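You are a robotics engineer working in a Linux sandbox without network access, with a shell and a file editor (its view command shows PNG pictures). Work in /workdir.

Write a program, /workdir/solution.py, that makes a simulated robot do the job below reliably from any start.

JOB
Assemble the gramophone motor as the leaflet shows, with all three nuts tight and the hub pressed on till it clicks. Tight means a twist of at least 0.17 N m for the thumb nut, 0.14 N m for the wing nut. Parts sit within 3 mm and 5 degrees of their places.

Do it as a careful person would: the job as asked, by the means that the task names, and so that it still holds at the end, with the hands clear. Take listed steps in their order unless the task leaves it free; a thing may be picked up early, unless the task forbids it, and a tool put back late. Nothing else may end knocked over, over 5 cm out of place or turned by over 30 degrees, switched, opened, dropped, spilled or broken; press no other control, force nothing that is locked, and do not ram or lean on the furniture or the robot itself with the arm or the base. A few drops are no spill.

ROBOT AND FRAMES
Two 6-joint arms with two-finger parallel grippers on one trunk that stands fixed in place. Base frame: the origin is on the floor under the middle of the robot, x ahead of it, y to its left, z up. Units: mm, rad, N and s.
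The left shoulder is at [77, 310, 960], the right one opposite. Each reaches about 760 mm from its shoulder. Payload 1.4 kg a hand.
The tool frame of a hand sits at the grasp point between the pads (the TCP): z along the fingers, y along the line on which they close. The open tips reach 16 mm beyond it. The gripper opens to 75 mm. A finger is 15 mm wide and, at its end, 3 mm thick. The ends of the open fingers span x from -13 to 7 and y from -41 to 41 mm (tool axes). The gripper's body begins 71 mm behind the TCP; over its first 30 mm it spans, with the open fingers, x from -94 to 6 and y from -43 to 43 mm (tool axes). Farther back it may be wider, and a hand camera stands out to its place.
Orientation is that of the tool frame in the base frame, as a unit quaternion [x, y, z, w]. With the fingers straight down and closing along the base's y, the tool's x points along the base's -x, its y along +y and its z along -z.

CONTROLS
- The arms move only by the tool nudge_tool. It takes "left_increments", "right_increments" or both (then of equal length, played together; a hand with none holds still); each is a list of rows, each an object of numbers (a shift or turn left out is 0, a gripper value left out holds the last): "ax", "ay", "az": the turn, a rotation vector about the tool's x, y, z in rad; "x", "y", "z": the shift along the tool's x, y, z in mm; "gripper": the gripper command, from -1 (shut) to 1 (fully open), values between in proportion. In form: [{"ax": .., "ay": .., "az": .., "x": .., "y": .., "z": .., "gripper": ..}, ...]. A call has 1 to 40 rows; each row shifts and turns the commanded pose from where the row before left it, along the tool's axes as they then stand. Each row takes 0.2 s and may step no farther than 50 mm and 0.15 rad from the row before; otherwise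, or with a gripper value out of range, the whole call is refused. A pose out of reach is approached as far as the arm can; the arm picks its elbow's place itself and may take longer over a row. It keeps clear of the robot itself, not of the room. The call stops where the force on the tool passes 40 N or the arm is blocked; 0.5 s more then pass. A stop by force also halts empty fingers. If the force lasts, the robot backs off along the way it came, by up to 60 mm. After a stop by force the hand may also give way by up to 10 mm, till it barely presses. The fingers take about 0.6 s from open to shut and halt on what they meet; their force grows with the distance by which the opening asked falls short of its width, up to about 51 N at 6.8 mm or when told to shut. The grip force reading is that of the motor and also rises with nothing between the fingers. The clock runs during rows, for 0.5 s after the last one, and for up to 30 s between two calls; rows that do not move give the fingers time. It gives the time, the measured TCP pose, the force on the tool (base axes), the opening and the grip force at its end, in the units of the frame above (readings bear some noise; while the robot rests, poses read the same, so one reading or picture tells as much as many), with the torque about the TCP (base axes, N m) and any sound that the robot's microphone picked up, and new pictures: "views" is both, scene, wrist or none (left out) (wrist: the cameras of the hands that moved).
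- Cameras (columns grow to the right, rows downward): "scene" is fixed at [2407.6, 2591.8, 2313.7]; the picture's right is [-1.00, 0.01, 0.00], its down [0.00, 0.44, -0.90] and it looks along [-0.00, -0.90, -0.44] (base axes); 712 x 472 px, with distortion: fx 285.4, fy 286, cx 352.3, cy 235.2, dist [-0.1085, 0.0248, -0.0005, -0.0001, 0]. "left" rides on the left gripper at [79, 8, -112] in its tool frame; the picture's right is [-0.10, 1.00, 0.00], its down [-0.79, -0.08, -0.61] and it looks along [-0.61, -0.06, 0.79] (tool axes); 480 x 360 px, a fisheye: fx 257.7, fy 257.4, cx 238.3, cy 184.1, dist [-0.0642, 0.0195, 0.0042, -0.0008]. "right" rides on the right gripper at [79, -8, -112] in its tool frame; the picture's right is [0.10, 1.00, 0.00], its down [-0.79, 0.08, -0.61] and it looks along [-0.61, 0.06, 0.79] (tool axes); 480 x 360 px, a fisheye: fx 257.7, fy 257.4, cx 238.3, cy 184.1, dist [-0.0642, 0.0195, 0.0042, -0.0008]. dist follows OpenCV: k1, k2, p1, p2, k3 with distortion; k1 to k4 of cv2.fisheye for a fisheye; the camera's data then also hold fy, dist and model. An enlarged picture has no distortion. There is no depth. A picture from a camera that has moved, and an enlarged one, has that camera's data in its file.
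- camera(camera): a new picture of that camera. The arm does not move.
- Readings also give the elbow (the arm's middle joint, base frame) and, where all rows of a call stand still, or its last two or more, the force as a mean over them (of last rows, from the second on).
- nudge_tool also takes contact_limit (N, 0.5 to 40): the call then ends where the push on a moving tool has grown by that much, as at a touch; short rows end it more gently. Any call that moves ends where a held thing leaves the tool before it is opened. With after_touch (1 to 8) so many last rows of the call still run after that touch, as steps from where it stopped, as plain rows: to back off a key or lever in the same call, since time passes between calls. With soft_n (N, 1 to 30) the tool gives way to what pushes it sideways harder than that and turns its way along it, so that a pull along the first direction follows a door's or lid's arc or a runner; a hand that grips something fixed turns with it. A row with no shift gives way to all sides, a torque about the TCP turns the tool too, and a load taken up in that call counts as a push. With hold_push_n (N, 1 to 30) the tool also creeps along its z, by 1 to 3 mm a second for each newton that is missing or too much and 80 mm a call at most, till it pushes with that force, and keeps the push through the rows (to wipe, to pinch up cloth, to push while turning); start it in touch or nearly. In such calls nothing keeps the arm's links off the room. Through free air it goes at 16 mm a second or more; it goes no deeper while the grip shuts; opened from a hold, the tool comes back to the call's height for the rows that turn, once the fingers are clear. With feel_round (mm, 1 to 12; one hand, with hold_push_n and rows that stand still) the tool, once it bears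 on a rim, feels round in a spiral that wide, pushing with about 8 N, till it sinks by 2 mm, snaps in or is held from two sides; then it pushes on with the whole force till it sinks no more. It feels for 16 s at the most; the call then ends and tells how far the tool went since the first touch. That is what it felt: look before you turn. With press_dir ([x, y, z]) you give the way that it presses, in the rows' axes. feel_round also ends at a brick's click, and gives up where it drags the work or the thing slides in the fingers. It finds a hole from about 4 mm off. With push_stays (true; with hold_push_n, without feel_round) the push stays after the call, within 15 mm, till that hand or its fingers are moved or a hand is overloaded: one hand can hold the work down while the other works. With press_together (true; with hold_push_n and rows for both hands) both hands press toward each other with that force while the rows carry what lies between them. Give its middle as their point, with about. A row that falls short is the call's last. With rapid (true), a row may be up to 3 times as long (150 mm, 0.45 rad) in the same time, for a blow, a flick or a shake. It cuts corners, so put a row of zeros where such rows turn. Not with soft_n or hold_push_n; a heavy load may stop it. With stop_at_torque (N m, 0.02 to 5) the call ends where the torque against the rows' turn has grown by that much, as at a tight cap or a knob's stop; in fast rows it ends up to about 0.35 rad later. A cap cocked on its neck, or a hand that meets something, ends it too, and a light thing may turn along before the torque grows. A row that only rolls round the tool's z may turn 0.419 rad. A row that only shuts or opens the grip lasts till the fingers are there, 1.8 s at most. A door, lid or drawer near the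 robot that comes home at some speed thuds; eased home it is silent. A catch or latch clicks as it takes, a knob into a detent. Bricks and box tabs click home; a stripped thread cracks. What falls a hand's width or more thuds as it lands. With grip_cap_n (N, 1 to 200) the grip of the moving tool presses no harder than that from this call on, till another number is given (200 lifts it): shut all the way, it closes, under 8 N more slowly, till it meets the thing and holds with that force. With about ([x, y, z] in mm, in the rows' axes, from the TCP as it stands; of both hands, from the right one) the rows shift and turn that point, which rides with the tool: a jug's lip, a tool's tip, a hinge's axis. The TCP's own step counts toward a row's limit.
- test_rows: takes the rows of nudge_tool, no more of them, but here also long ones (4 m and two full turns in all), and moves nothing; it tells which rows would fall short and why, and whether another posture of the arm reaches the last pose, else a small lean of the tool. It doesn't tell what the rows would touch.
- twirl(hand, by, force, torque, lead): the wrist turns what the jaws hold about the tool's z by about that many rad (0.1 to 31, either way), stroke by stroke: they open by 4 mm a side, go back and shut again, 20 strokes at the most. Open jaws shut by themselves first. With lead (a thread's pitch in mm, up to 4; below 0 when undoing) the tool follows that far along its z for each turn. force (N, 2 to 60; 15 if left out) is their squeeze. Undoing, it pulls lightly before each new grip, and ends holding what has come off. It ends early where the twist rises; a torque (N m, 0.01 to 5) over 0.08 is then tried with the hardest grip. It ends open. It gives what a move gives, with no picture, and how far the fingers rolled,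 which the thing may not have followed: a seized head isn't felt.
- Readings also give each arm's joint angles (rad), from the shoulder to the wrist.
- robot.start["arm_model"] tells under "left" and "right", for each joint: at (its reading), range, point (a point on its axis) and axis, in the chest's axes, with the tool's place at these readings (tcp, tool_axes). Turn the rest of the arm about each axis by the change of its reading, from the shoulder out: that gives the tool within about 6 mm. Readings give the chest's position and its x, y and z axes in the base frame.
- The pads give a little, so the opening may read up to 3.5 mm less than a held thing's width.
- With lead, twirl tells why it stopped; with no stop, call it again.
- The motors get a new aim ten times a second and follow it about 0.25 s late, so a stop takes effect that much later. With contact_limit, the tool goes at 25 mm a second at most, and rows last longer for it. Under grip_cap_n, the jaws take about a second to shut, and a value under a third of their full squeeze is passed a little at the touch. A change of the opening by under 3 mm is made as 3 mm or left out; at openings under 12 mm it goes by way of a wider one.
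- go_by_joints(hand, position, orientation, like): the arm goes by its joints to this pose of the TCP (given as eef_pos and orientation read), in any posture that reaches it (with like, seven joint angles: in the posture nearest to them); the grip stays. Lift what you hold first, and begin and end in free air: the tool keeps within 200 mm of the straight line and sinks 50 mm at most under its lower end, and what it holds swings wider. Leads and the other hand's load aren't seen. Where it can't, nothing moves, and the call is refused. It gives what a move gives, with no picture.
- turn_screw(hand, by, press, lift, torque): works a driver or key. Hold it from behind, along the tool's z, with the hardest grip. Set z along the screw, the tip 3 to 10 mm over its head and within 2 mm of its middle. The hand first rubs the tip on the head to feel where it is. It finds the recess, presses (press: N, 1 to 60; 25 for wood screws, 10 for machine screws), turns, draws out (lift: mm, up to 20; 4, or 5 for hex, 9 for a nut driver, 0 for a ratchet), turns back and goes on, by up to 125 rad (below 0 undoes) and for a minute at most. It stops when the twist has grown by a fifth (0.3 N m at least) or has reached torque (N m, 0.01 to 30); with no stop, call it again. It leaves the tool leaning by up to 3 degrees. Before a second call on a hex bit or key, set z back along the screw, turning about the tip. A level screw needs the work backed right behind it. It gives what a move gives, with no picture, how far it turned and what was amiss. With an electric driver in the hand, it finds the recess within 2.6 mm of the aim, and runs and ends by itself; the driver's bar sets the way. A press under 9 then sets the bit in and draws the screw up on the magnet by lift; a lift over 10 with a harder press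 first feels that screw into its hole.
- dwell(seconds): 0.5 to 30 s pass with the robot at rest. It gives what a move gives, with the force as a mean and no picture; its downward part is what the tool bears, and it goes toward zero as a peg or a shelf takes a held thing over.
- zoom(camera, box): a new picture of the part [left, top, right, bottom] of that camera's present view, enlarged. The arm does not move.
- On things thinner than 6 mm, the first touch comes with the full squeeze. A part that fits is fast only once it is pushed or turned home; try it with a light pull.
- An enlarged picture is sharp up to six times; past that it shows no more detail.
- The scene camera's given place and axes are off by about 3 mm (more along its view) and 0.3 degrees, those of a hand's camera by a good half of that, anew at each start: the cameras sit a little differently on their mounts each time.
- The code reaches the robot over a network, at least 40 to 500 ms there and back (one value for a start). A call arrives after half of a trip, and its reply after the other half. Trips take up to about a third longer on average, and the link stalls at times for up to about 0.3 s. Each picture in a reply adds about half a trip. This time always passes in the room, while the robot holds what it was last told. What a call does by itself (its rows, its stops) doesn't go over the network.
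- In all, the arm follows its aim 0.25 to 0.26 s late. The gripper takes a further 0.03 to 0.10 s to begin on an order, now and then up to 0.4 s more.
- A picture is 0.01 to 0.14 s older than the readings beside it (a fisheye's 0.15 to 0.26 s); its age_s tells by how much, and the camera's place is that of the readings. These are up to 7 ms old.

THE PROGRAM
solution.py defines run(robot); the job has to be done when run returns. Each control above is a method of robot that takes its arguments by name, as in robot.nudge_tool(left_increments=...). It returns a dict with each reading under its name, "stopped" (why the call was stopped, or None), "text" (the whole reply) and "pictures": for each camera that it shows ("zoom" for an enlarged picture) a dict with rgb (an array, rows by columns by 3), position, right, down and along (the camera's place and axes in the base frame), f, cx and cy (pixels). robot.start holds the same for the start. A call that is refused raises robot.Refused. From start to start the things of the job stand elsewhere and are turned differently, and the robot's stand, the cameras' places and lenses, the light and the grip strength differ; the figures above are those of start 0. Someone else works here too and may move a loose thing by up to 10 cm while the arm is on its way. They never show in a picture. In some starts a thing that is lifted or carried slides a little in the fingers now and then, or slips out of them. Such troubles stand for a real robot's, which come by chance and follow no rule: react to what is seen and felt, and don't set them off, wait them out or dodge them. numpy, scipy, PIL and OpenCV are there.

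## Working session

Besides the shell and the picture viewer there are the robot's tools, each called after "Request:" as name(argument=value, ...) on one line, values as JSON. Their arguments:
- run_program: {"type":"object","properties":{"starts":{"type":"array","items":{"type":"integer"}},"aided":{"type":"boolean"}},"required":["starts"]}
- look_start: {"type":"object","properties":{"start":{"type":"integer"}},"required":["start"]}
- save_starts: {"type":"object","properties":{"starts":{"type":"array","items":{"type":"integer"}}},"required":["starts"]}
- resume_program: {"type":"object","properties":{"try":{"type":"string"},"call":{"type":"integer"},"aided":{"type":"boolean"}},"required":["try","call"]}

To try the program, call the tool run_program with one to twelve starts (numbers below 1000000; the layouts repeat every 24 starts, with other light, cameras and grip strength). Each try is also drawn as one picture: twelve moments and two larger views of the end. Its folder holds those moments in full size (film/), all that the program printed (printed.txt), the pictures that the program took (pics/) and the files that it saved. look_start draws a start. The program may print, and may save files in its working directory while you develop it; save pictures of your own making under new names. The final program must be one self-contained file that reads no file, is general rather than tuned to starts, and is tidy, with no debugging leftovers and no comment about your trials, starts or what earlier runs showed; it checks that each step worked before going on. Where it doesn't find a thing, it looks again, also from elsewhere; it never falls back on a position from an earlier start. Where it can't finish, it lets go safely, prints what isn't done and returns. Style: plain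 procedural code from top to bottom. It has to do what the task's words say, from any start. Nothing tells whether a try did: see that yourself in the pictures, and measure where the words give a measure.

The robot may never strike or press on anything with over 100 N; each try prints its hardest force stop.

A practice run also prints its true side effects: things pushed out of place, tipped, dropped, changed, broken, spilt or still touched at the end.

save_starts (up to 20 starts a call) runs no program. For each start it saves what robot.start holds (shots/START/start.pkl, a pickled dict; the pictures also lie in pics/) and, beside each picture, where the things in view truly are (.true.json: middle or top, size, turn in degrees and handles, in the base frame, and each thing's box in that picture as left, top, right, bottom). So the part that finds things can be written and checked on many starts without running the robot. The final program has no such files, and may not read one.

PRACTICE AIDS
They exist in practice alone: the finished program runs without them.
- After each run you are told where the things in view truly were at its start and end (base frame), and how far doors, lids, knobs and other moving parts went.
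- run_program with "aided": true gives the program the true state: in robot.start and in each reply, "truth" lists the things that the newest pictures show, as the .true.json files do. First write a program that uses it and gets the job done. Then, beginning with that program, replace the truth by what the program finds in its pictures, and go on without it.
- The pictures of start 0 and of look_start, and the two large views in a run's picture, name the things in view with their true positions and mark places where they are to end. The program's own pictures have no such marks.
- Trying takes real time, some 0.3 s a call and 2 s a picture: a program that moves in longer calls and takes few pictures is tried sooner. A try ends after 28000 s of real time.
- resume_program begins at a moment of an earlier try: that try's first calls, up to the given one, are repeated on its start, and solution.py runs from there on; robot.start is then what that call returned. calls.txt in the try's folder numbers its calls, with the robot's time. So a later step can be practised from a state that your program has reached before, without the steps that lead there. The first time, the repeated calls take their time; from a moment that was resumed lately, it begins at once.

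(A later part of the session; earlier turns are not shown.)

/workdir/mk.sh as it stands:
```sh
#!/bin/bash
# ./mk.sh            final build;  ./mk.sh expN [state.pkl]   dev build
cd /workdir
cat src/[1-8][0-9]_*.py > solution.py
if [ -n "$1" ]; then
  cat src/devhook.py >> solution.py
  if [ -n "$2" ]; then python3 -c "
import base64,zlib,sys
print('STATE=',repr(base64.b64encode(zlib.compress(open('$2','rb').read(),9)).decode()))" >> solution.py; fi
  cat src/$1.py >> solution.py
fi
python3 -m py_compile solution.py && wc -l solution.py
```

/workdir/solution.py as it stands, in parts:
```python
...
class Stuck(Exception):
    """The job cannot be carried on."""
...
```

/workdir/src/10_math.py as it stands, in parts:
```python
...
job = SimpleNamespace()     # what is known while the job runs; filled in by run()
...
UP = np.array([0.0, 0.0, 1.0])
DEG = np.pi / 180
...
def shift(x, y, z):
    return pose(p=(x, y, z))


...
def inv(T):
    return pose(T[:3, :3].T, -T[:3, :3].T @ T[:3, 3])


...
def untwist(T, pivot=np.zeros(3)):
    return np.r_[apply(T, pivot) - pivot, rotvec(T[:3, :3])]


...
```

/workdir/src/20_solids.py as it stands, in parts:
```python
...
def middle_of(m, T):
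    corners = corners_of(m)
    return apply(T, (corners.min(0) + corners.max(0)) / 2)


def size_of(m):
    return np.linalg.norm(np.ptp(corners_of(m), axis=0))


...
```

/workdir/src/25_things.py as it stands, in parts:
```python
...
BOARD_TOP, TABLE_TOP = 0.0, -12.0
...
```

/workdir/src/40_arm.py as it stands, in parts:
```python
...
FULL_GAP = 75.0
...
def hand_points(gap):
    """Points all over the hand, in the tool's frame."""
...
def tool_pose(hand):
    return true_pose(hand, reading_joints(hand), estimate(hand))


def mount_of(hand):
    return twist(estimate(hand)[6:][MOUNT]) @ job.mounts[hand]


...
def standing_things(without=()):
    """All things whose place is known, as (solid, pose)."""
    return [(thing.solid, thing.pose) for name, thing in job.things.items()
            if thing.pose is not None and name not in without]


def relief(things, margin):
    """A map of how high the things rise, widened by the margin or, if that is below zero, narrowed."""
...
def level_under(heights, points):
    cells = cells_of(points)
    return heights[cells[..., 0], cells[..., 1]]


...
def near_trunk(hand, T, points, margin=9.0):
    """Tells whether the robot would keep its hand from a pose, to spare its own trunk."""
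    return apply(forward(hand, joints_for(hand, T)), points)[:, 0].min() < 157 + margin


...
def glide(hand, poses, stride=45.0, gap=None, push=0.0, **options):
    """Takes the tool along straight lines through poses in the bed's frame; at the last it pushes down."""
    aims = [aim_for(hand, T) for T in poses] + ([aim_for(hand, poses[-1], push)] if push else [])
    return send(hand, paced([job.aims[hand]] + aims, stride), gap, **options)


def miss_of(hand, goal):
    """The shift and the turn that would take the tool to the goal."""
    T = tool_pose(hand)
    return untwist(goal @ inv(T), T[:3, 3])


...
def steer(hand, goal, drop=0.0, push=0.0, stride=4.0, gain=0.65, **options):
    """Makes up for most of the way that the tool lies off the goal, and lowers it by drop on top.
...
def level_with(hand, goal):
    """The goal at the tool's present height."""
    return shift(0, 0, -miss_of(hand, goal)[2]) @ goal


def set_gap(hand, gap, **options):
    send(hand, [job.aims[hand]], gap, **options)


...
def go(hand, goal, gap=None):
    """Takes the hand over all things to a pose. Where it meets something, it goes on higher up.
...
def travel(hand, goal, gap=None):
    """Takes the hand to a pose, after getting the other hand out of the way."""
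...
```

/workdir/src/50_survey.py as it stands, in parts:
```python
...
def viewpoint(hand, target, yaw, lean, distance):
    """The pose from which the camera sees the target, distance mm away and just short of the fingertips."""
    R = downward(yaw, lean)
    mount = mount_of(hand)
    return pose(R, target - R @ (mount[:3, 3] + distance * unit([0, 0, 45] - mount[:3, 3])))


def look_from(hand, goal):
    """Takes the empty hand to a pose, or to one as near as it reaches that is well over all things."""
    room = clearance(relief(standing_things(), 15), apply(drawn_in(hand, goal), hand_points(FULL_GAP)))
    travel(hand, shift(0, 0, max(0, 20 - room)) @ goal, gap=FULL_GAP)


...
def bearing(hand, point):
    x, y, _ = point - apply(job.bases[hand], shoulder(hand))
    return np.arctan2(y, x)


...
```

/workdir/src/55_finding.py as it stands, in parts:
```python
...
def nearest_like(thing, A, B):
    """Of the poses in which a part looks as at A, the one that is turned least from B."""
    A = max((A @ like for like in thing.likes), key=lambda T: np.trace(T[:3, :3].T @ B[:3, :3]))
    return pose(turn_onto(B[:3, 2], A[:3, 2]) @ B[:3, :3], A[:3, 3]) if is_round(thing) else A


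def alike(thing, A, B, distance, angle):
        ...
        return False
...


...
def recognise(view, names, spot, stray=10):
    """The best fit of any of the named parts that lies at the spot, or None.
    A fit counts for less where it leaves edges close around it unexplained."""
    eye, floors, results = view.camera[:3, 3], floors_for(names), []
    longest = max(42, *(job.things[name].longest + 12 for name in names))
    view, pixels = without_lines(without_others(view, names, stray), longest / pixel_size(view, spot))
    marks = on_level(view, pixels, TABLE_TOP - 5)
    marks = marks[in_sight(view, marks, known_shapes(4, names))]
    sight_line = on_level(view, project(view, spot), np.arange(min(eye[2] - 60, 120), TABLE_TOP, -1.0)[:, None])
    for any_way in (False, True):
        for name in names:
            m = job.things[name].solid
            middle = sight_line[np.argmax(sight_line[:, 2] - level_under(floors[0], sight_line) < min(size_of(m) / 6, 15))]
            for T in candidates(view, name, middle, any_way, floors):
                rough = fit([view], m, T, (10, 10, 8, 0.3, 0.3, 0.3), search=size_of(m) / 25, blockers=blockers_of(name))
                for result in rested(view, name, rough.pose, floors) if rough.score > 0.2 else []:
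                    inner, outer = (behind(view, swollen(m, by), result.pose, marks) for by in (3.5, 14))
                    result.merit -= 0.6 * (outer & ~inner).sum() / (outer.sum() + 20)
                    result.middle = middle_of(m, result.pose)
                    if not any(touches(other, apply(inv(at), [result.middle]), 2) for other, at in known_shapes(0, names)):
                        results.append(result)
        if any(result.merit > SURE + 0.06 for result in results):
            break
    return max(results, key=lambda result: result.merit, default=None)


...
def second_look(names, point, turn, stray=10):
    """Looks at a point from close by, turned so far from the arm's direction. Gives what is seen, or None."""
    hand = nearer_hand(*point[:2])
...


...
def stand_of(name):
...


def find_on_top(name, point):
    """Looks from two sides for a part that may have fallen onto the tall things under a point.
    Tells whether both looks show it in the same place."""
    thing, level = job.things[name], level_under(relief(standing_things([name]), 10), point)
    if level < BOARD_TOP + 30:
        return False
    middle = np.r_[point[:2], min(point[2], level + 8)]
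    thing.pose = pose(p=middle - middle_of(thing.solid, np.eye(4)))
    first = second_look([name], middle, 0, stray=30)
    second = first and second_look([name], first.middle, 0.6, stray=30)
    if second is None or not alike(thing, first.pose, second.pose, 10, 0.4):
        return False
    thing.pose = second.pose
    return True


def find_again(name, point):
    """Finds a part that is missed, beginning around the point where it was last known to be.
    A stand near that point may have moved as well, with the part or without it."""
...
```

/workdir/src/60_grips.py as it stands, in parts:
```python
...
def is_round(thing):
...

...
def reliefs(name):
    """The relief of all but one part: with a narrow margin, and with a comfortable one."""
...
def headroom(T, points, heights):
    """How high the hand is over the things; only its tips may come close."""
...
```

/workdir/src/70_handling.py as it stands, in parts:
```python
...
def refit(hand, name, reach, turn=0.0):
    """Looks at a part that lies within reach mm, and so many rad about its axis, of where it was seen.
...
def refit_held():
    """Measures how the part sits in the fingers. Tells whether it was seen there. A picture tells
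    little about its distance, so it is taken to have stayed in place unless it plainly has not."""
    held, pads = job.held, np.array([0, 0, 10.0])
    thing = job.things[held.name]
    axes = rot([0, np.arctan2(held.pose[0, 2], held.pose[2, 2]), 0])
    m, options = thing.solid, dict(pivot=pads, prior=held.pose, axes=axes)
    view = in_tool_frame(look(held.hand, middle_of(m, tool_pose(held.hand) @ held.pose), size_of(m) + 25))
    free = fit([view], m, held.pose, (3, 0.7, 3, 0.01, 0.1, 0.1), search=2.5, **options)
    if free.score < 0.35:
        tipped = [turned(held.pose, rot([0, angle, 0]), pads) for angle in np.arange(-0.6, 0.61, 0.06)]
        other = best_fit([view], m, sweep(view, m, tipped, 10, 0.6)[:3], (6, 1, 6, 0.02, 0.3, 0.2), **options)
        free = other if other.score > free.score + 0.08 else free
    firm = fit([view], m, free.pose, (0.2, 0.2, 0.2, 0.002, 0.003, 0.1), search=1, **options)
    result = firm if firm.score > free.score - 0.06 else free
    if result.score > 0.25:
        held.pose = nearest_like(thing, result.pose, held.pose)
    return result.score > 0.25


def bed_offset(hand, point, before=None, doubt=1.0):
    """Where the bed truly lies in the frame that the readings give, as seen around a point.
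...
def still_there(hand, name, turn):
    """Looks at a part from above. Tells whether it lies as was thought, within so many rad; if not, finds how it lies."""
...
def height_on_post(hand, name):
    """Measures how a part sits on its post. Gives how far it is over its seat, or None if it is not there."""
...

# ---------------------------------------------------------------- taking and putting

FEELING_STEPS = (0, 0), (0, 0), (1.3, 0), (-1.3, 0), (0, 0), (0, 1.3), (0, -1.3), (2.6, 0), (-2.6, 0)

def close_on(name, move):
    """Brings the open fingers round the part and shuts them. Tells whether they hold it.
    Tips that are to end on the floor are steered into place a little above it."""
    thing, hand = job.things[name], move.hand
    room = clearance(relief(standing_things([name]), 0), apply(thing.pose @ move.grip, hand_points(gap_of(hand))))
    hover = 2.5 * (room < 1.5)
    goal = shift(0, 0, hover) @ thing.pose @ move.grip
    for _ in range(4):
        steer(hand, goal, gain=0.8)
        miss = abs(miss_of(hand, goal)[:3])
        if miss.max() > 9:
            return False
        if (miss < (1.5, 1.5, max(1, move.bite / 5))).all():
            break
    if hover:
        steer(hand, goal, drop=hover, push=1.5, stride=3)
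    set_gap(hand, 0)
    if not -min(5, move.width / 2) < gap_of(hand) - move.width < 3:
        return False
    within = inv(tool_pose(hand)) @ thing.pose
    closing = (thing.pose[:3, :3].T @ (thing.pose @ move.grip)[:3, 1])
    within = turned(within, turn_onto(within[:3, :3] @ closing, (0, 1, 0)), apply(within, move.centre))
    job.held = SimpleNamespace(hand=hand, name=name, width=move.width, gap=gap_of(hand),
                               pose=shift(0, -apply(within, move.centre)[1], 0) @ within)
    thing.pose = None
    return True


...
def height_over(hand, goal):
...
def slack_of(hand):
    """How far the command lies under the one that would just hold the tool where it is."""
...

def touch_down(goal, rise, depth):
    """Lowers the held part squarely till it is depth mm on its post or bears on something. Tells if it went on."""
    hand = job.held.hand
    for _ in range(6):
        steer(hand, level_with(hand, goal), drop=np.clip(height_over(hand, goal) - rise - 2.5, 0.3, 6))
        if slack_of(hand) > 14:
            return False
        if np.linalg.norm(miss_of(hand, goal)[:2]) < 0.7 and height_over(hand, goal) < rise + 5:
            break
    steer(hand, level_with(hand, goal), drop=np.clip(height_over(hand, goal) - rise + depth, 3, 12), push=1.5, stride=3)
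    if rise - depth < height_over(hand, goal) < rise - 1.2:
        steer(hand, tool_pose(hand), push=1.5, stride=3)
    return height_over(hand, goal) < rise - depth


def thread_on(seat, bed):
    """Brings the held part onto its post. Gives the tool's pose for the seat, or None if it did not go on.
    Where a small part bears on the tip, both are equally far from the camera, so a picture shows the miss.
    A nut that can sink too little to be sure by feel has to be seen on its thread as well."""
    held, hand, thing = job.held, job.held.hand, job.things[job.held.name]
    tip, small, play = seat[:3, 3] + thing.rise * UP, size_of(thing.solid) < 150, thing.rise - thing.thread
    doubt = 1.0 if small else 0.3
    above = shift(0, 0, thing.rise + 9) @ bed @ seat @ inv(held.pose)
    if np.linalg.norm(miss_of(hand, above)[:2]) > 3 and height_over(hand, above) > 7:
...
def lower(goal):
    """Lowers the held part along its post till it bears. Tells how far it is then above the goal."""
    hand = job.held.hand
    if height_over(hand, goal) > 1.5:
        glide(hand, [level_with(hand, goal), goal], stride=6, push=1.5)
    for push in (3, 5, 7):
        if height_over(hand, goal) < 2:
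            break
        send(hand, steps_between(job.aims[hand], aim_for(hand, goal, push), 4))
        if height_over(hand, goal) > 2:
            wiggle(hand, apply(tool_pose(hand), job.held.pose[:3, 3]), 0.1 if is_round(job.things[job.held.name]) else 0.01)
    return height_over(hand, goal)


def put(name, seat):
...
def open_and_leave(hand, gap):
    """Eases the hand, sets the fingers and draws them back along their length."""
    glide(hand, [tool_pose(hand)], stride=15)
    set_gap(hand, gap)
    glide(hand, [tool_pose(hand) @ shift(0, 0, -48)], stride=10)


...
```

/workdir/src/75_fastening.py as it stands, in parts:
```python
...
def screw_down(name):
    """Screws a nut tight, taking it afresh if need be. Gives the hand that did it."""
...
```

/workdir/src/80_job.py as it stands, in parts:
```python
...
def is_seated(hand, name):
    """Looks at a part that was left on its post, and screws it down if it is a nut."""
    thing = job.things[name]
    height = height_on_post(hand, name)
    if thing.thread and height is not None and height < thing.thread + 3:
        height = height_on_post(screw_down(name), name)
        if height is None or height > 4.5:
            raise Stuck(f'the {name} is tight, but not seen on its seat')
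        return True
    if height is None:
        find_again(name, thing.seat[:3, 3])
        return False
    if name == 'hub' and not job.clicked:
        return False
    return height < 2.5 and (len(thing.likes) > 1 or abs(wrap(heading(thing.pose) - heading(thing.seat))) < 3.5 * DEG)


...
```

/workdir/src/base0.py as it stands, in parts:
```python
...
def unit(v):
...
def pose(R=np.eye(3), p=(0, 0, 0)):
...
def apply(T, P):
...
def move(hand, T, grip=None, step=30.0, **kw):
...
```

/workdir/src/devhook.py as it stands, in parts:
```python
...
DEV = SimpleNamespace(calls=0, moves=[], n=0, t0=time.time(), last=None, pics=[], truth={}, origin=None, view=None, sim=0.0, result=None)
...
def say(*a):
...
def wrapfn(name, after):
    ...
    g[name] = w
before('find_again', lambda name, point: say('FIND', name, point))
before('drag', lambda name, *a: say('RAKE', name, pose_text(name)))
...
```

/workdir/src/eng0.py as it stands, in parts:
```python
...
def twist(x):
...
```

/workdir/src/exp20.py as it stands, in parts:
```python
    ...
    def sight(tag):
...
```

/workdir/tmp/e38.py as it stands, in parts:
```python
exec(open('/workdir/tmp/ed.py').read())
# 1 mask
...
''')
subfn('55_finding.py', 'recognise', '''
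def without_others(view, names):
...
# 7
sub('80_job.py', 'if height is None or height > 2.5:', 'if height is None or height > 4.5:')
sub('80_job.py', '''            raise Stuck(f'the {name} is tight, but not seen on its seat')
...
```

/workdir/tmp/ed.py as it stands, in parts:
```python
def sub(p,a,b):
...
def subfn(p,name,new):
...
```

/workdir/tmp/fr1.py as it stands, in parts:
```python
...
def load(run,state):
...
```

```bash
cd /workdir && python3 tmp/mont.py 039_start96 3 154 && cat tmp/f35.py | head -40; tmp/g 039_start119 1 2000 "HEIGHT wing|FIND wing|PLAN wing|id .*wing nut merit" 170 | tail -12; grep -c "left the tool" runs/03[789]_start*/printed.txt | awk -F: '{s+=$2; n++} END {print s, n}'; grep -h -A6 "left the tool" runs/03[6789]_start*/printed.txt | grep -E "FIND|AFTER SLIP.*True" | sed 's/\[[0-9]* t=[^]]*\]//; s/  */ /g' | tr '\n' ';'
```

```text
exec(open('/workdir/tmp/dev.py').read())
import re
TRUE_NAMES = {'barrel': 'spring barrel', 'spindle': 'turntable spindle', 'brake': 'speed brake', 'left pillar': 'pillar', 'right pillar': 'pillar', 'bridge': 'motor bridge',
              'left thumb nut': 'thumb nut', 'right thumb nut': 'thumb nut', 'ratchet': 'ratchet wheel', 'hub': 'turntable hub'}
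_L={}
def log(run):
    if run not in _L: _L[run]=pickle.load(open(f'/workdir/runs/{run}/log.pkl','rb'))['pics']
    return _L[run]
def origin(run):
    for p in log(run):
        for t in p['truth'] or []:
            if t['name']=='motor bed': return np.array([t['centre'][0],t['centre'][1],752.])
def base_things():
    parts, stands = make_parts(), make_stands()
    job.parts, job.stands, job.things = list(parts), list(stands), {**parts, **stands}
    for name, m in (('bed', make_bed()), ('board', make_board()), ('unexplored', make_unexplored())):
        job.things[name] = SimpleNamespace(solid=m, pose=np.eye(4), fixed=name == 'bed')
    job.unex=job.things['unexplored']
base_things()
def load(run,call,mirror=False):
    i,p=[(i,p) for i,p in enumerate(log(run)) if p['call']==call][0]
    fn=sorted([x for x in glob.glob(f'/workdir/runs/{run}/pics/*.png') if '/000_' not in x],key=lambda x:int(x.split('/')[-1].split('_')[0]))[i]
    job.things['unexplored']=job.unex
    for n in list(job.things):
        if n in p['poses']: job.things[n].pose,job.things[n].fixed=p['poses'][n]
        else: del job.things[n]
    if p['wide']:
        import json
        raw=cv2.imread(fn)[:,:,::-1]
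        j=json.load(open(fn[:-3]+'json'))
        job.lenses={p['hand']:j}
        f, centre = 330.0, (560.0, 300.0)
        u, v = np.meshgrid(np.arange(1120.0), np.arange(520.0))
        source = fisheye_pixels(p['hand'], np.dstack([u - centre[0], v - centre[1], np.full(u.shape, f)]))
        rgb = cv2.remap(np.ascontiguousarray(raw), source.astype(np.float32), None, cv2.INTER_CUBIC, borderMode=cv2.BORDER_REPLICATE)
    else: rgb=np.ascontiguousarray(cv2.imread(fn)[:,:,::-1])
    view=make_view(rgb,p['f'],p['centre'],p['camera']); view.tool=p['tool']; view.hand=p['hand']
    view.blockers=[(make_hand(p['gap']),view.tool)]
    if p['wide']:
        fm=source-(239.5,179.5); view.keep*=(abs(fm)<(238,178)).all(2)&(np.linalg.norm(fm,axis=2)<262)
[456] PLAN wing nut left cost 4.5 leans 45 -45 from [-123.42 -135.86 8.2 ] to SEAT
[458] PLAN wing nut left cost 5.6 leans 46 -45 from [-120.2 -138.21 8.15] to SEAT
[481] ov154 HEIGHT wing nut None score 0.17 [-0.4 51.3 106.2] head 49 tilt 0 d [-4. -2. 9.] yaw 135.0 tilt 11
[481] FIND wing nut [0. 50. 94.]
[487] PLAN wing nut right cost 1.5 leans 28 20 from [-5.9 48.51 116.49] to SEAT
[513] ov166 HEIGHT wing nut 8.0 score 0.61 [0.7 50.3 112.5] head 30 tilt 0 d [-1. -0. 0.] yaw 120.0 tilt 0
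[567] ov184 HEIGHT wing nut 0.6 score 0.57 [0.7 50.4 105.1] head 31 tilt 0 d [-1. -0. -0.] yaw 121.0 tilt 0
7 36
 FIND right thumb nut [ -52.83 -248.32 51.81]; FIND left pillar [ 44.7 -92.29 111.67]; FIND brake [ -1.17 -112.41 152.15]; FIND left thumb nut [-94.74 223.59 49.78]; FIND right pillar [ 24.54 -262. 83.25]; FIND right thumb nut [-68.89 -69.82 85.83]; FIND brake [ 33.91 -322.54 81.95];
```

View /workdir/tmp/m.jpg

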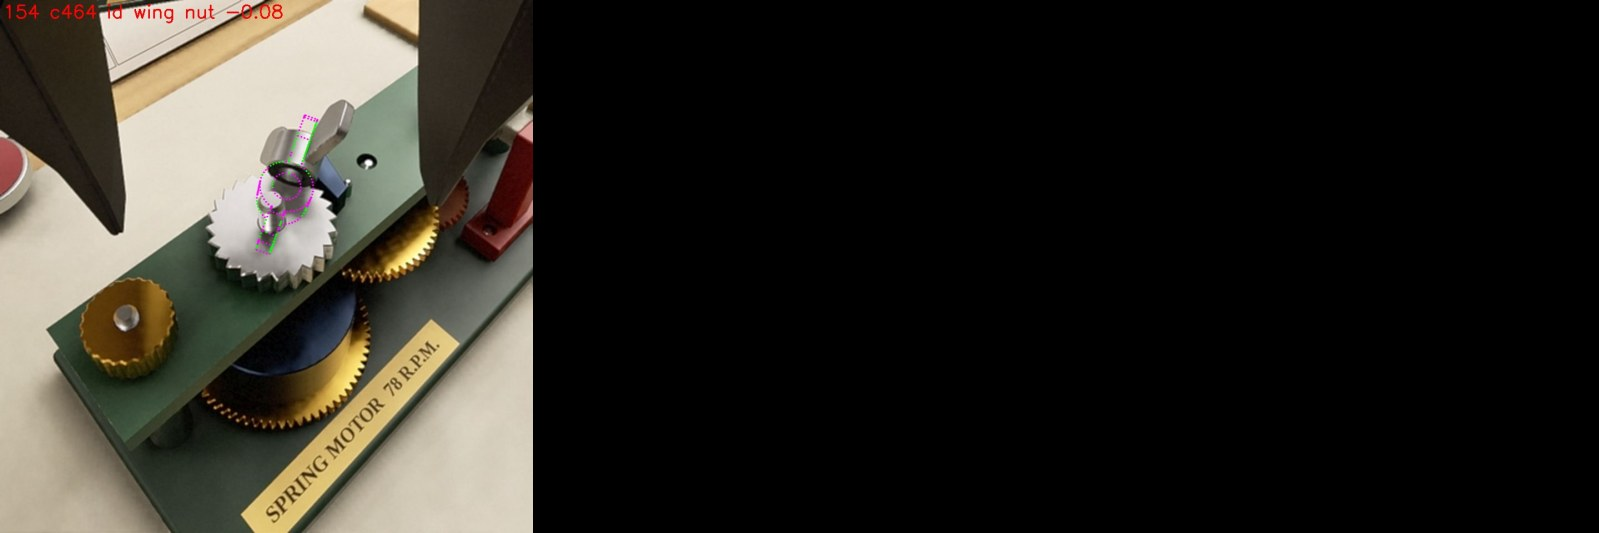

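```bash
cd /workdir && tmp/g 039_start113 436 482 "." 165 | grep -v checkpoint | head -42; python3 tmp/mont.py 039_start113 4 142 144 146 && cp tmp/m.jpg tmp/m1.jpg && python3 tmp/mont.py 039_start103 4 126 127 129 130 && python3 -c "
import cv2,numpy as np
a,b=cv2.imread('tmp/m1.jpg'),cv2.imread('tmp/m.jpg'); cv2.imwrite('tmp/m2.jpg',np.vstack([a,b]))"
```

```text
[436] ov139 bed_offset right score 0.65/1100 moved [-0.7 -1.1 0.8 -0.1 -0.1 -0.1] 
[437] ov140 HEIGHT right thumb nut -0.5 score 0.52 [-0. -100.3 92.4] head -110 tilt 0 d [0. 0. 1.] yaw -113.0 tilt 0
[437] PLAN pawl right cost 6.3 leans 10 10 from [-158.97 -155.8 -7.2 ] to [-99. 63. 5.] head 90 tilt 0 
[438] travel right miss [-0.4 2.3 0.3 0.1 -0.2 -0.2] gap 32.4 
[439] ov141 id right -> True (pawl merit 0.64 score 0.68 [-155.9 -155.3 -7.6] head 48 tilt 1 d [2. -1. 1.] yaw 150.0 tilt 0)
[441] ov142 refit right pawl score 0.57/228 moved [0. 0.9 -0.5 0.6 -0.4 -0.2] [-155.9 -154.3 -8.1] head 48 tilt 1 d [2. -2. 1.] yaw 150.0 tilt 0
[442] steer drop 0.0 miss [-0.2 1.8 -8.1 1. -0. 0.1] z 15.2 slack 11.9 Fz 13.4
[443] steer drop 0.0 miss [-0.3 2. -7.8 0.9 0. 0.5] z 14.8 slack 18.0 Fz 21.9
[444] steer drop 0.0 miss [-0.6 1.8 -7.4 0.9 -0.3 0.3] z 14.5 slack 23.9 Fz 29.0
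[445] steer drop 0.0 miss [1.2 2.7 -4.9 1. -0.5 0.4] z 12.0 slack 27.3 Fz 33.4
[446] STOPPED stopped in row 4 (right hand): the force on the tool passed its limit at 44 N (the readings are from after the stop)
[446] steer drop 2.5 miss [2.6 6.9 -9.6 2. -0.6 0.8] z 16.6 slack -0.0 Fz 2.7
[450] took pawl False gap 24.9 grip force 0.1
[450] PLAN pawl right cost 7.7 leans 11 10 from [-155.87 -154.34 -6.58] to [-99. 63. 5.] head 90 tilt 0 
[451] travel right miss [-1.5 -1.6 4.9 -1. 0.4 -0.1] gap 30.9 
[452] ov143 id right -> True (pawl merit 0.66 score 0.69 [-153.7 -157.8 -6.9] head 49 tilt 1 d [2. -0. -0.] yaw 153.0 tilt 0)
[454] ov144 refit right pawl score 0.60/227 moved [-0.1 0. -0.4 0.8 0.1 0.2] [-153.8 -157.8 -7.2] head 49 tilt 2 d [2. -0. 0.] yaw 153.0 tilt 0
[455] steer drop 0.0 miss [-1.7 -1.5 -5.8 0.2 0.2 0.2] z 16.2 slack 7.6 Fz 15.1
[456] steer drop 0.0 miss [-2. -0.9 -5.8 0. 0.3 0.2] z 16.2 slack 12.2 Fz 17.8
[457] steer drop 0.0 miss [-1.9 -0.9 -5.6 -0.1 0.6 0.1] z 16.0 slack 16.6 Fz 23.2
[458] steer drop 0.0 miss [-2. -0.7 -5.4 -0. 0.1 0.3] z 15.9 slack 20.9 Fz 25.8
[459] steer drop 2.5 miss [-0.4 -0.1 -2.5 0.2 -0.3 0.1] z 12.9 slack 25.6 Fz 32.7
[463] took pawl False gap 24.9 grip force 0.0
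[463] PLAN pawl right cost 8.4 leans 36 30 from [-153.75 -157.76 -6.72] to [-99. 63. 5.] head 90 tilt 0 
[464] travel right miss [-2.7 -2.4 3.2 -0.7 0.5 -0.1] gap 30.9 
[465] ov145 id right -> True (pawl merit 0.43 score 0.57 [-152.6 -159.4 -6.3] head 54 tilt 0 d [2. 0. -1.] yaw 158.0 tilt 0)
[466] STOPPED stopped in row 5 (right hand): the force on the tool passed its limit at 40 N (the readings are from after the stop)
[467] ov146 refit right pawl score 0.58/228 moved [-0.1 1.7 0.3 -0.1 -0.1 0.1] [-152.7 -157.7 -6. ] head 54 tilt 0 d [2. -1. -1.] yaw 158.0 tilt 0
[468] steer drop 0.0 miss [4.5 1.7 -0.1 -0.3 -0.6 -0. ] z 8.9 slack -0.6 Fz 0.3
[469] steer drop 0.0 miss [4.4 0.6 0.9 -0.1 -1. 0. ] z 7.8 slack -1.5 Fz 0.9
[470] steer drop 0.0 miss [4.1 0.3 1.8 -0. -1.1 0.1] z 6.9 slack -3.0 Fz 2.0
[471] steer drop 0.0 miss [3.9 0.3 1.7 0.1 -0.9 0.2] z 7.0 slack -4.3 Fz 1.6
[472] steer drop 2.5 miss [3.9 0.6 2.2 0.3 -0.7 0.2] z 6.6 slack -0.4 Fz 12.1
[474] took pawl True gap 9.6 grip force 58.0
[475] travel right miss [-0.6 1.1 -1.5 -0.3 0. 0.3] gap 9.3 weight -0.4
[476] ov147 held pawl True score 0.77 moved [-0.6 0.1 -0.2 0.6 0.1 0.9] gap 9.3 [-98.2 62. 41.2] head 89 tilt 5 d [0. -2. -1.] yaw -168.0 tilt 5
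[477] steer drop 0.0 miss [0.1 -0.5 -1.4 0.3 0. 0.4] z 26.1 slack 2.2 Fz 1.6
[478] steer drop 10.4 miss [-1.7 -1.5 4.9 -0.4 0.1 -0.1] z 21.1 slack 7.7 Fz 2.0
[481] PLAN pawl left cost 2.4 leans 20 20 from [-99. 63. 5.] to SEAT
```

View /workdir/tmp/m2.jpg

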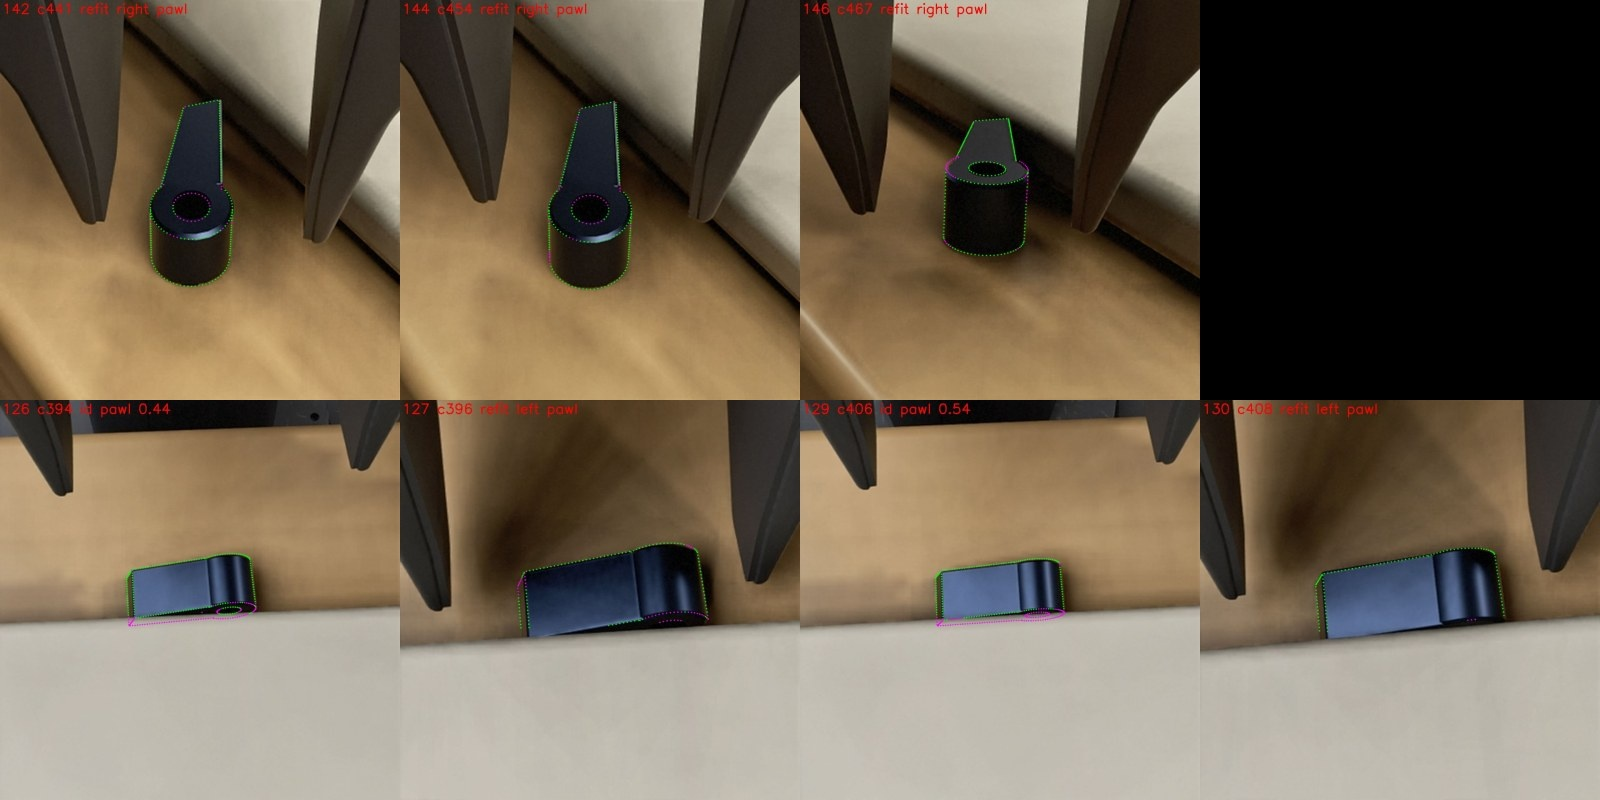

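```bash
cd /workdir && cat tmp/ed.py && cat > tmp/e41.py <<'E'
exec(open('/workdir/tmp/ed.py').read())
H='src/70_handling.py'
sub(H,'''    result = firm if firm.score > free.score - 0.06 else free
    if result.score > 0.25:
        held.pose = nearest_like(thing, result.pose, held.pose)
''','''    result = firm if firm.score > free.score - 0.06 else free
    if result.score > 0.25:
        moved = middle_of(m, result.pose) - middle_of(m, held.pose)
        ray = unit(middle_of(m, result.pose) - view.camera[:3, 3])
        too_far = max(0, moved @ ray - 1 - 2 * np.linalg.norm(np.cross(moved, ray)))
        held.pose = nearest_like(thing, pose(p=-too_far * ray) @ result.pose, held.pose)
''')
subfn(H,'thread_on','''def miss_on_tip(seat, bed, doubt):
    """Looks at the held part and at its post. Gives the height of the part's foot, and the shift
    and the turn that would take it onto the post's tip."""
    held, rise = job.held, job.things[job.held.name].rise
    refit_held()
    T = tool_pose(held.hand) @ held.pose
    tip = shift(0, 0, rise) @ bed_offset(held.hand, seat[:3, 3] + rise * UP, bed, doubt) @ seat
    return T[2, 3], untwist(tip @ inv(T), T[:3, 3])


def thread_on(seat, bed):
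    """Brings the held part onto its post and lowers it. Tells whether it went on far enough to be let go.
    Where a small part bears on the tip, both are equally far from the camera, so a picture shows the miss.
    A nut that can sink only a little is first set on the tip, to feel how high that is."""
    held, hand, thing = job.held, job.held.hand, job.things[job.held.name]
    tip, small, play = seat[:3, 3] + thing.rise * UP, size_of(thing.solid) < 150, thing.rise - thing.thread
    doubt, shallow = 1.0 if small else 0.3, play < 8
    above = shift(0, 0, thing.rise + 9) @ bed @ seat @ inv(held.pose)
    if np.linalg.norm(miss_of(hand, above)[:2]) > 3 and height_over(hand, above) > 7:
        steer(hand, level_with(hand, above), gain=0.8)
    steer(hand, above, gain=0.8)
    bed = bed_offset(hand, tip, bed, doubt)
    place, touched = bed @ seat, False
    ray = unit(tip - apply(tool_pose(hand), mount_of(hand)[:3, 3]))
    ahead = unit(ray * [1, 1, 0])
    for attempt, (along, across) in enumerate([(0, 3.8)] * shallow + FEELING_STEPS):
        offset = along * ahead + across * np.cross(UP, ahead)
        goal = pose(p=offset) @ place @ inv(held.pose)
        sunk = touch_down(goal, thing.rise, np.clip(play / 3, 3, 7)) and (touched or not shallow)
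        if sunk and not shallow and lower(shift(0, 0, thing.thread) @ goal) < max(2.5, play - 15):
            return True
        level, miss = miss_on_tip(seat, bed, doubt)
        if sunk and shallow and np.linalg.norm(np.cross(miss[:3] - play * UP, ray)) < 1.2 + 0.15 * attempt:
            return lower(shift(0, 0, thing.thread) @ goal) < 3
        if miss[2] > 9:
            return False
        if miss[2] > -9:
            miss[:3] += offset - small * np.clip(miss[2] * ray[2] / (ray[2] ** 2 + 0.04), -5, 5) * ray
            higher = small * np.clip(level - place[2, 3] - thing.rise + 0.5, 0 if touched and shallow else -4, 4)
            step = np.r_[np.clip(miss[:2], -4, 4), higher, 0, 0, miss[5]]
            place, touched = twist((0.6 if touched else 1) * step, place[:3, 3]) @ place, True
        low = tool_pose(hand)
        glide(hand, [low, shift(0, 0, 12 + 5 * (not small) + max(0, miss[2])) @ low], stride=5)
        if sunk and shallow and height_over(hand, low) < 3:
            return True
    return False
''')
sub(H,"FEELING_STEPS = (0, 0), (0, 0), (1.3, 0), (-1.3, 0), (0, 0), (0, 1.3), (0, -1.3), (2.6, 0), (-2.6, 0)",
"FEELING_STEPS = [(0, 0), (0, 0), (1.3, 0), (-1.3, 0), (0, 0), (0, 1.3), (0, -1.3), (2.6, 0), (-2.6, 0)]")
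E
grep -n "lower(\|thread_on(" src/[1-8]*.py
```

```text
def sub(p,a,b):
    p='/workdir/src/'+p; s=open(p).read(); assert s.count(a)==1,(p,s.count(a),a); open(p,'w').write(s.replace(a,b))
def subfn(p,name,new):
    import re
    p='/workdir/src/'+p; s=open(p).read()
    m=re.search(r'^def '+name+r'\(.*?(?=\n\n\n|\n*\Z)',s,re.S|re.M); assert m,name
    open(p,'w').write(s[:m.start()]+new.strip('\n')+s[m.end():])
src/70_handling.py:178:def thread_on(seat, bed):
src/70_handling.py:222:def lower(goal):
src/70_handling.py:247:    goal = thread_on(seat, bed)
src/70_handling.py:250:    if lower(shift(0, 0, thing.thread) @ goal) < max(3.5, thing.rise - thing.thread - 15):
```

```bash
cd /workdir && cat > tmp/e41.py <<'E'
exec(open('/workdir/tmp/ed.py').read())
H='70_handling.py'
sub(H,'''    if result.score > 0.25:
        held.pose = nearest_like(thing, result.pose, held.pose)
''','''    if result.score > 0.25:
        moved = middle_of(m, result.pose) - middle_of(m, held.pose)
        ray = unit(middle_of(m, result.pose) - view.camera[:3, 3])
        too_far = max(0, moved @ ray - 1 - 2 * np.linalg.norm(np.cross(moved, ray)))
        held.pose = nearest_like(thing, pose(p=-too_far * ray) @ result.pose, held.pose)
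''')
subfn(H,'thread_on','''def miss_on_tip(seat, bed, doubt):
    """Looks at the held part and at its post. Gives the height of the part's foot, and the shift
    and the turn that would take it onto the post's tip."""
    held, rise = job.held, job.things[job.held.name].rise
    refit_held()
    T = tool_pose(held.hand) @ held.pose
    tip = shift(0, 0, rise) @ bed_offset(held.hand, seat[:3, 3] + rise * UP, bed, doubt) @ seat
    return T[2, 3], untwist(tip @ inv(T), T[:3, 3])


def thread_on(seat, bed):
    """Brings the held part onto its post and lowers it. Tells whether it went on far enough to be let go.
    Where a small part bears on the tip, both are equally far from the camera, so a picture shows the miss.
    A nut that can sink only a little is first set on the tip, to feel how high that is."""
    held, hand, thing = job.held, job.held.hand, job.things[job.held.name]
    tip, small, play = seat[:3, 3] + thing.rise * UP, size_of(thing.solid) < 150, thing.rise - thing.thread
    doubt, shallow = 1.0 if small else 0.3, play < 8
    above = shift(0, 0, thing.rise + 9) @ bed @ seat @ inv(held.pose)
    if np.linalg.norm(miss_of(hand, above)[:2]) > 3 and height_over(hand, above) > 7:
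        steer(hand, level_with(hand, above), gain=0.8)
    steer(hand, above, gain=0.8)
    bed = bed_offset(hand, tip, bed, doubt)
    place, touched = bed @ seat, False
    ray = unit(tip - apply(tool_pose(hand), mount_of(hand)[:3, 3]))
    ahead = unit(ray * [1, 1, 0])
    for attempt, (along, across) in enumerate([(0, 3.8)] * shallow + FEELING_STEPS):
        offset = along * ahead + across * np.cross(UP, ahead)
        goal = pose(p=offset) @ place @ inv(held.pose)
        sunk = touch_down(goal, thing.rise, np.clip(play / 3, 3, 7)) and (touched or not shallow)
        if sunk and not shallow and lower(shift(0, 0, thing.thread) @ goal) < max(3, play - 15):
            return True
        level, miss = miss_on_tip(seat, bed, doubt)
        if sunk and shallow and np.linalg.norm(np.cross(miss[:3] - play * UP, ray)) < 1.2 + 0.15 * attempt:
            return ease(hand) < 3.5
        if miss[2] > 9:
            return False
        if miss[2] > -9:
            miss[:3] += offset - small * np.clip(miss[2] * ray[2] / (ray[2] ** 2 + 0.04), -5, 5) * ray
            higher = small * np.clip(level - place[2, 3] - thing.rise + 0.5, -4 if shallow and not touched else 0, 4)
            step = np.r_[np.clip(miss[:2], -4, 4), higher, 0, 0, miss[5]]
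            place, touched = twist((0.6 if touched else 1) * step, place[:3, 3]) @ place, True
        low = tool_pose(hand)
        glide(hand, [low, shift(0, 0, 12 + 5 * (not small) + 4 * sunk) @ low], stride=5)
        if sunk and shallow and height_over(hand, low) < 3:
            return True
    return False
''')
sub(H,"FEELING_STEPS = (0, 0), (0, 0), (1.3, 0), (-1.3, 0), (0, 0), (0, 1.3), (0, -1.3), (2.6, 0), (-2.6, 0)",
"FEELING_STEPS = [(0, 0), (0, 0), (1.3, 0), (-1.3, 0), (0, 0), (0, 1.3), (0, -1.3), (2.6, 0), (-2.6, 0)]")
sub(H,'''def touch_down(goal, rise, depth):''','''def ease(hand):
    """Takes the push off the tool. Gives how far it moves sideways with that."""
    before = tool_pose(hand)
    glide(hand, [before], stride=15)
    return np.linalg.norm(miss_of(hand, before)[:2])


def touch_down(goal, rise, depth):''')
sub(H,'''    glide(hand, [tool_pose(hand)], stride=15)
    set_gap(hand, gap)''','''    ease(hand)
    set_gap(hand, gap)''')
sub(H,'''0.1 if is_round(job.things[job.held.name]) else 0.01)
    return height_over(hand, goal)''','''0.1 if is_round(job.things[job.held.name]) else 0.01)
    if slack_of(hand) > 14:
        ease(hand)
    return height_over(hand, goal)''')
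sub(H,'''    goal = thread_on(seat, bed)
    if goal is None:
        return False
    if lower(shift(0, 0, thing.thread) @ goal) < max(3.5, thing.rise - thing.thread - 15):
        return True
    glide(hand, [tool_pose(hand), shift(0, 0, over) @ goal], stride=6)
''','''    if thread_on(seat, bed):
        return True
    glide(hand, [tool_pose(hand), shift(0, 0, over) @ bed @ seat @ inv(held.pose)], stride=6)
''')
sub(H,'''        if miss.max() > 9:
            return False''','''        if miss.max() > 9 or (miss.max() > 3 and np.linalg.norm(job.reading[hand + '_ft_force']) > 15):
            return False''')
subfn(H,'take','''def reach_for(name, move):
    """Takes the open hand over a part and looks at it. Tells whether the planned grip still suits it."""
    thing, hand, heights = job.things[name], move.hand, reliefs(name)[0]
    thing.pose, points = move.start, hand_points(min(move.width + 12, FULL_GAP))
    travel(hand, thing.pose @ move.grip @ shift(0, 0, -48), gap=min(move.width + 20, FULL_GAP))
    if not still_there(hand, name, 9 * DEG):
        return False
    tool = shift(0, 0, (move.start - thing.pose)[2, 3]) @ thing.pose @ move.grip
    return headroom(tool, points, heights) > -4 and not near_trunk(hand, tool, points, 0)


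def take(name, move):
    """Grips the part and lifts it. Tells whether that worked."""
    thing, hand, gap = job.things[name], move.hand, move.width + 14
    if not reach_for(name, move):
        thing.failures.append(move.start @ move.grip)
        return False
    approach = (30, 5 if gap < FULL_GAP else move.bite + 6)
    glide(hand, [thing.pose @ move.grip @ shift(0, 0, -back) for back in approach], stride=14, gap=gap)
    if not (refit(hand, name, 4) and close_on(name, move)):
        thing.failures.append(thing.pose @ move.grip)
        open_and_leave(hand, gap)
        return False
    if stand_of(name):
        del job.things[stand_of(name)].load[name]
    glide(hand, [tool_pose(hand), shift(0, 0, 45) @ tool_pose(hand)], stride=9)
    return True
''')
sub(H,'''

# ---------------------------------------------------------------- taking and putting''','''

def checked_height(hand, name, limit):
    """The part's height on its post; if it seems to be over the limit or missing, as seen from other sides too."""
    thing, sights = job.things[name], []
    middle = middle_of(thing.solid, thing.seat)
    for turn in (None, 0.4, -0.4):
        if turn is not None:
            look_from(hand, viewpoint(hand, middle, bearing(hand, middle) + turn, 15 * DEG, 200))
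        height = height_on_post(hand, name)
        if height is not None:
            sights.append((height, thing.pose))
            if height < limit:
                break
    height, thing.pose = min(sights, key=lambda sight: sight[0], default=(None, thing.pose))
    return height


# ---------------------------------------------------------------- taking and putting''')
J='80_job.py'
sub(J,'''    height = height_on_post(hand, name)
    if thing.thread and height is not None and height < thing.thread + 3:
        height = height_on_post(screw_down(name), name)
''','''    height = checked_height(hand, name, thing.thread + 2.5)
    if thing.thread and height is not None and height < thing.thread + 2.5:
        height = checked_height(screw_down(name), name, 3)
''')
F='55_finding.py'
sub(F,"/ (outer.sum() + 20)","/ (max(inner.sum(), 3 * result.found) + (outer & ~inner).sum() + 20)")
subfn(F,'find_on_top','''def find_on_top(name, point):
    """Looks from one side after another for a part that may have fallen onto the tall things under
    a point. Tells whether two looks show it in the same place."""
    thing, level = job.things[name], level_under(relief(standing_things([name]), 10), point)
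    if level < BOARD_TOP + 30:
        return False
    middle, sights = np.r_[point[:2], min(point[2], level + 8)], []
    thing.pose = pose(p=middle - middle_of(thing.solid, np.eye(4)))
    for turn in (0, 0.6, -0.6, 1.2, -1.2, 0.3):
        result = second_look([name], middle_of(thing.solid, thing.pose), turn, stray=30)
        if result is not None:
            agreed = any(alike(thing, result.pose, sight.pose, 10, 0.4) for sight in sights)
            sights.append(result)
            thing.pose = (result if agreed else max(sights, key=lambda sight: sight.merit)).pose
            if agreed:
                return True
    return False
''')
E
python3 tmp/e41.py && ./mk.sh full && grep -n "result.merit -= " src/55_finding.py
```

```text
2594 solution.py
175:                    result.merit -= 0.6 * (outer & ~inner).sum() / (max(inner.sum(), 3 * result.found) + (outer & ~inner).sum() + 20)
```

```bash
cd /workdir && cat > tmp/e42.py <<'E'
exec(open('/workdir/tmp/ed.py').read())
sub('70_handling.py',"move.hand, reliefs(name)[0]\n","move.hand, relief(standing_things([name]), 0)\n")
sub('55_finding.py','''                    result.merit -= 0.6 * (outer & ~inner).sum() / (max(inner.sum(), 3 * result.found) + (outer & ~inner).sum() + 20)
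''','''                    unexplained = (outer & ~inner).sum()
                    result.merit -= 0.6 * unexplained / (unexplained + max(inner.sum(), 3 * result.found) + 20)
''')
sub('devhook.py',"before('find_again', lambda name, point: say('FIND', name, point))","""before('find_again', lambda name, point: (say('FIND', name, point), setattr(DEV, 'since', DEV.calls)))
def _cap(view, on_plates):
    if on_plates and DEV.calls - DEV.since > 90: raise Stuck('dev cap on search')
before('odd_spots', _cap)
wrapfn('ease', lambda r, h: say(f'    eased {r:.1f}') if job.held and job.held.name in ('wing nut', 'pawl') else None)""")
E
python3 tmp/e42.py && ./mk.sh full && cp -r src old/src_040 && python3 -m pyflakes solution.py 2>/dev/null | head
```

```text
2599 solution.py
```

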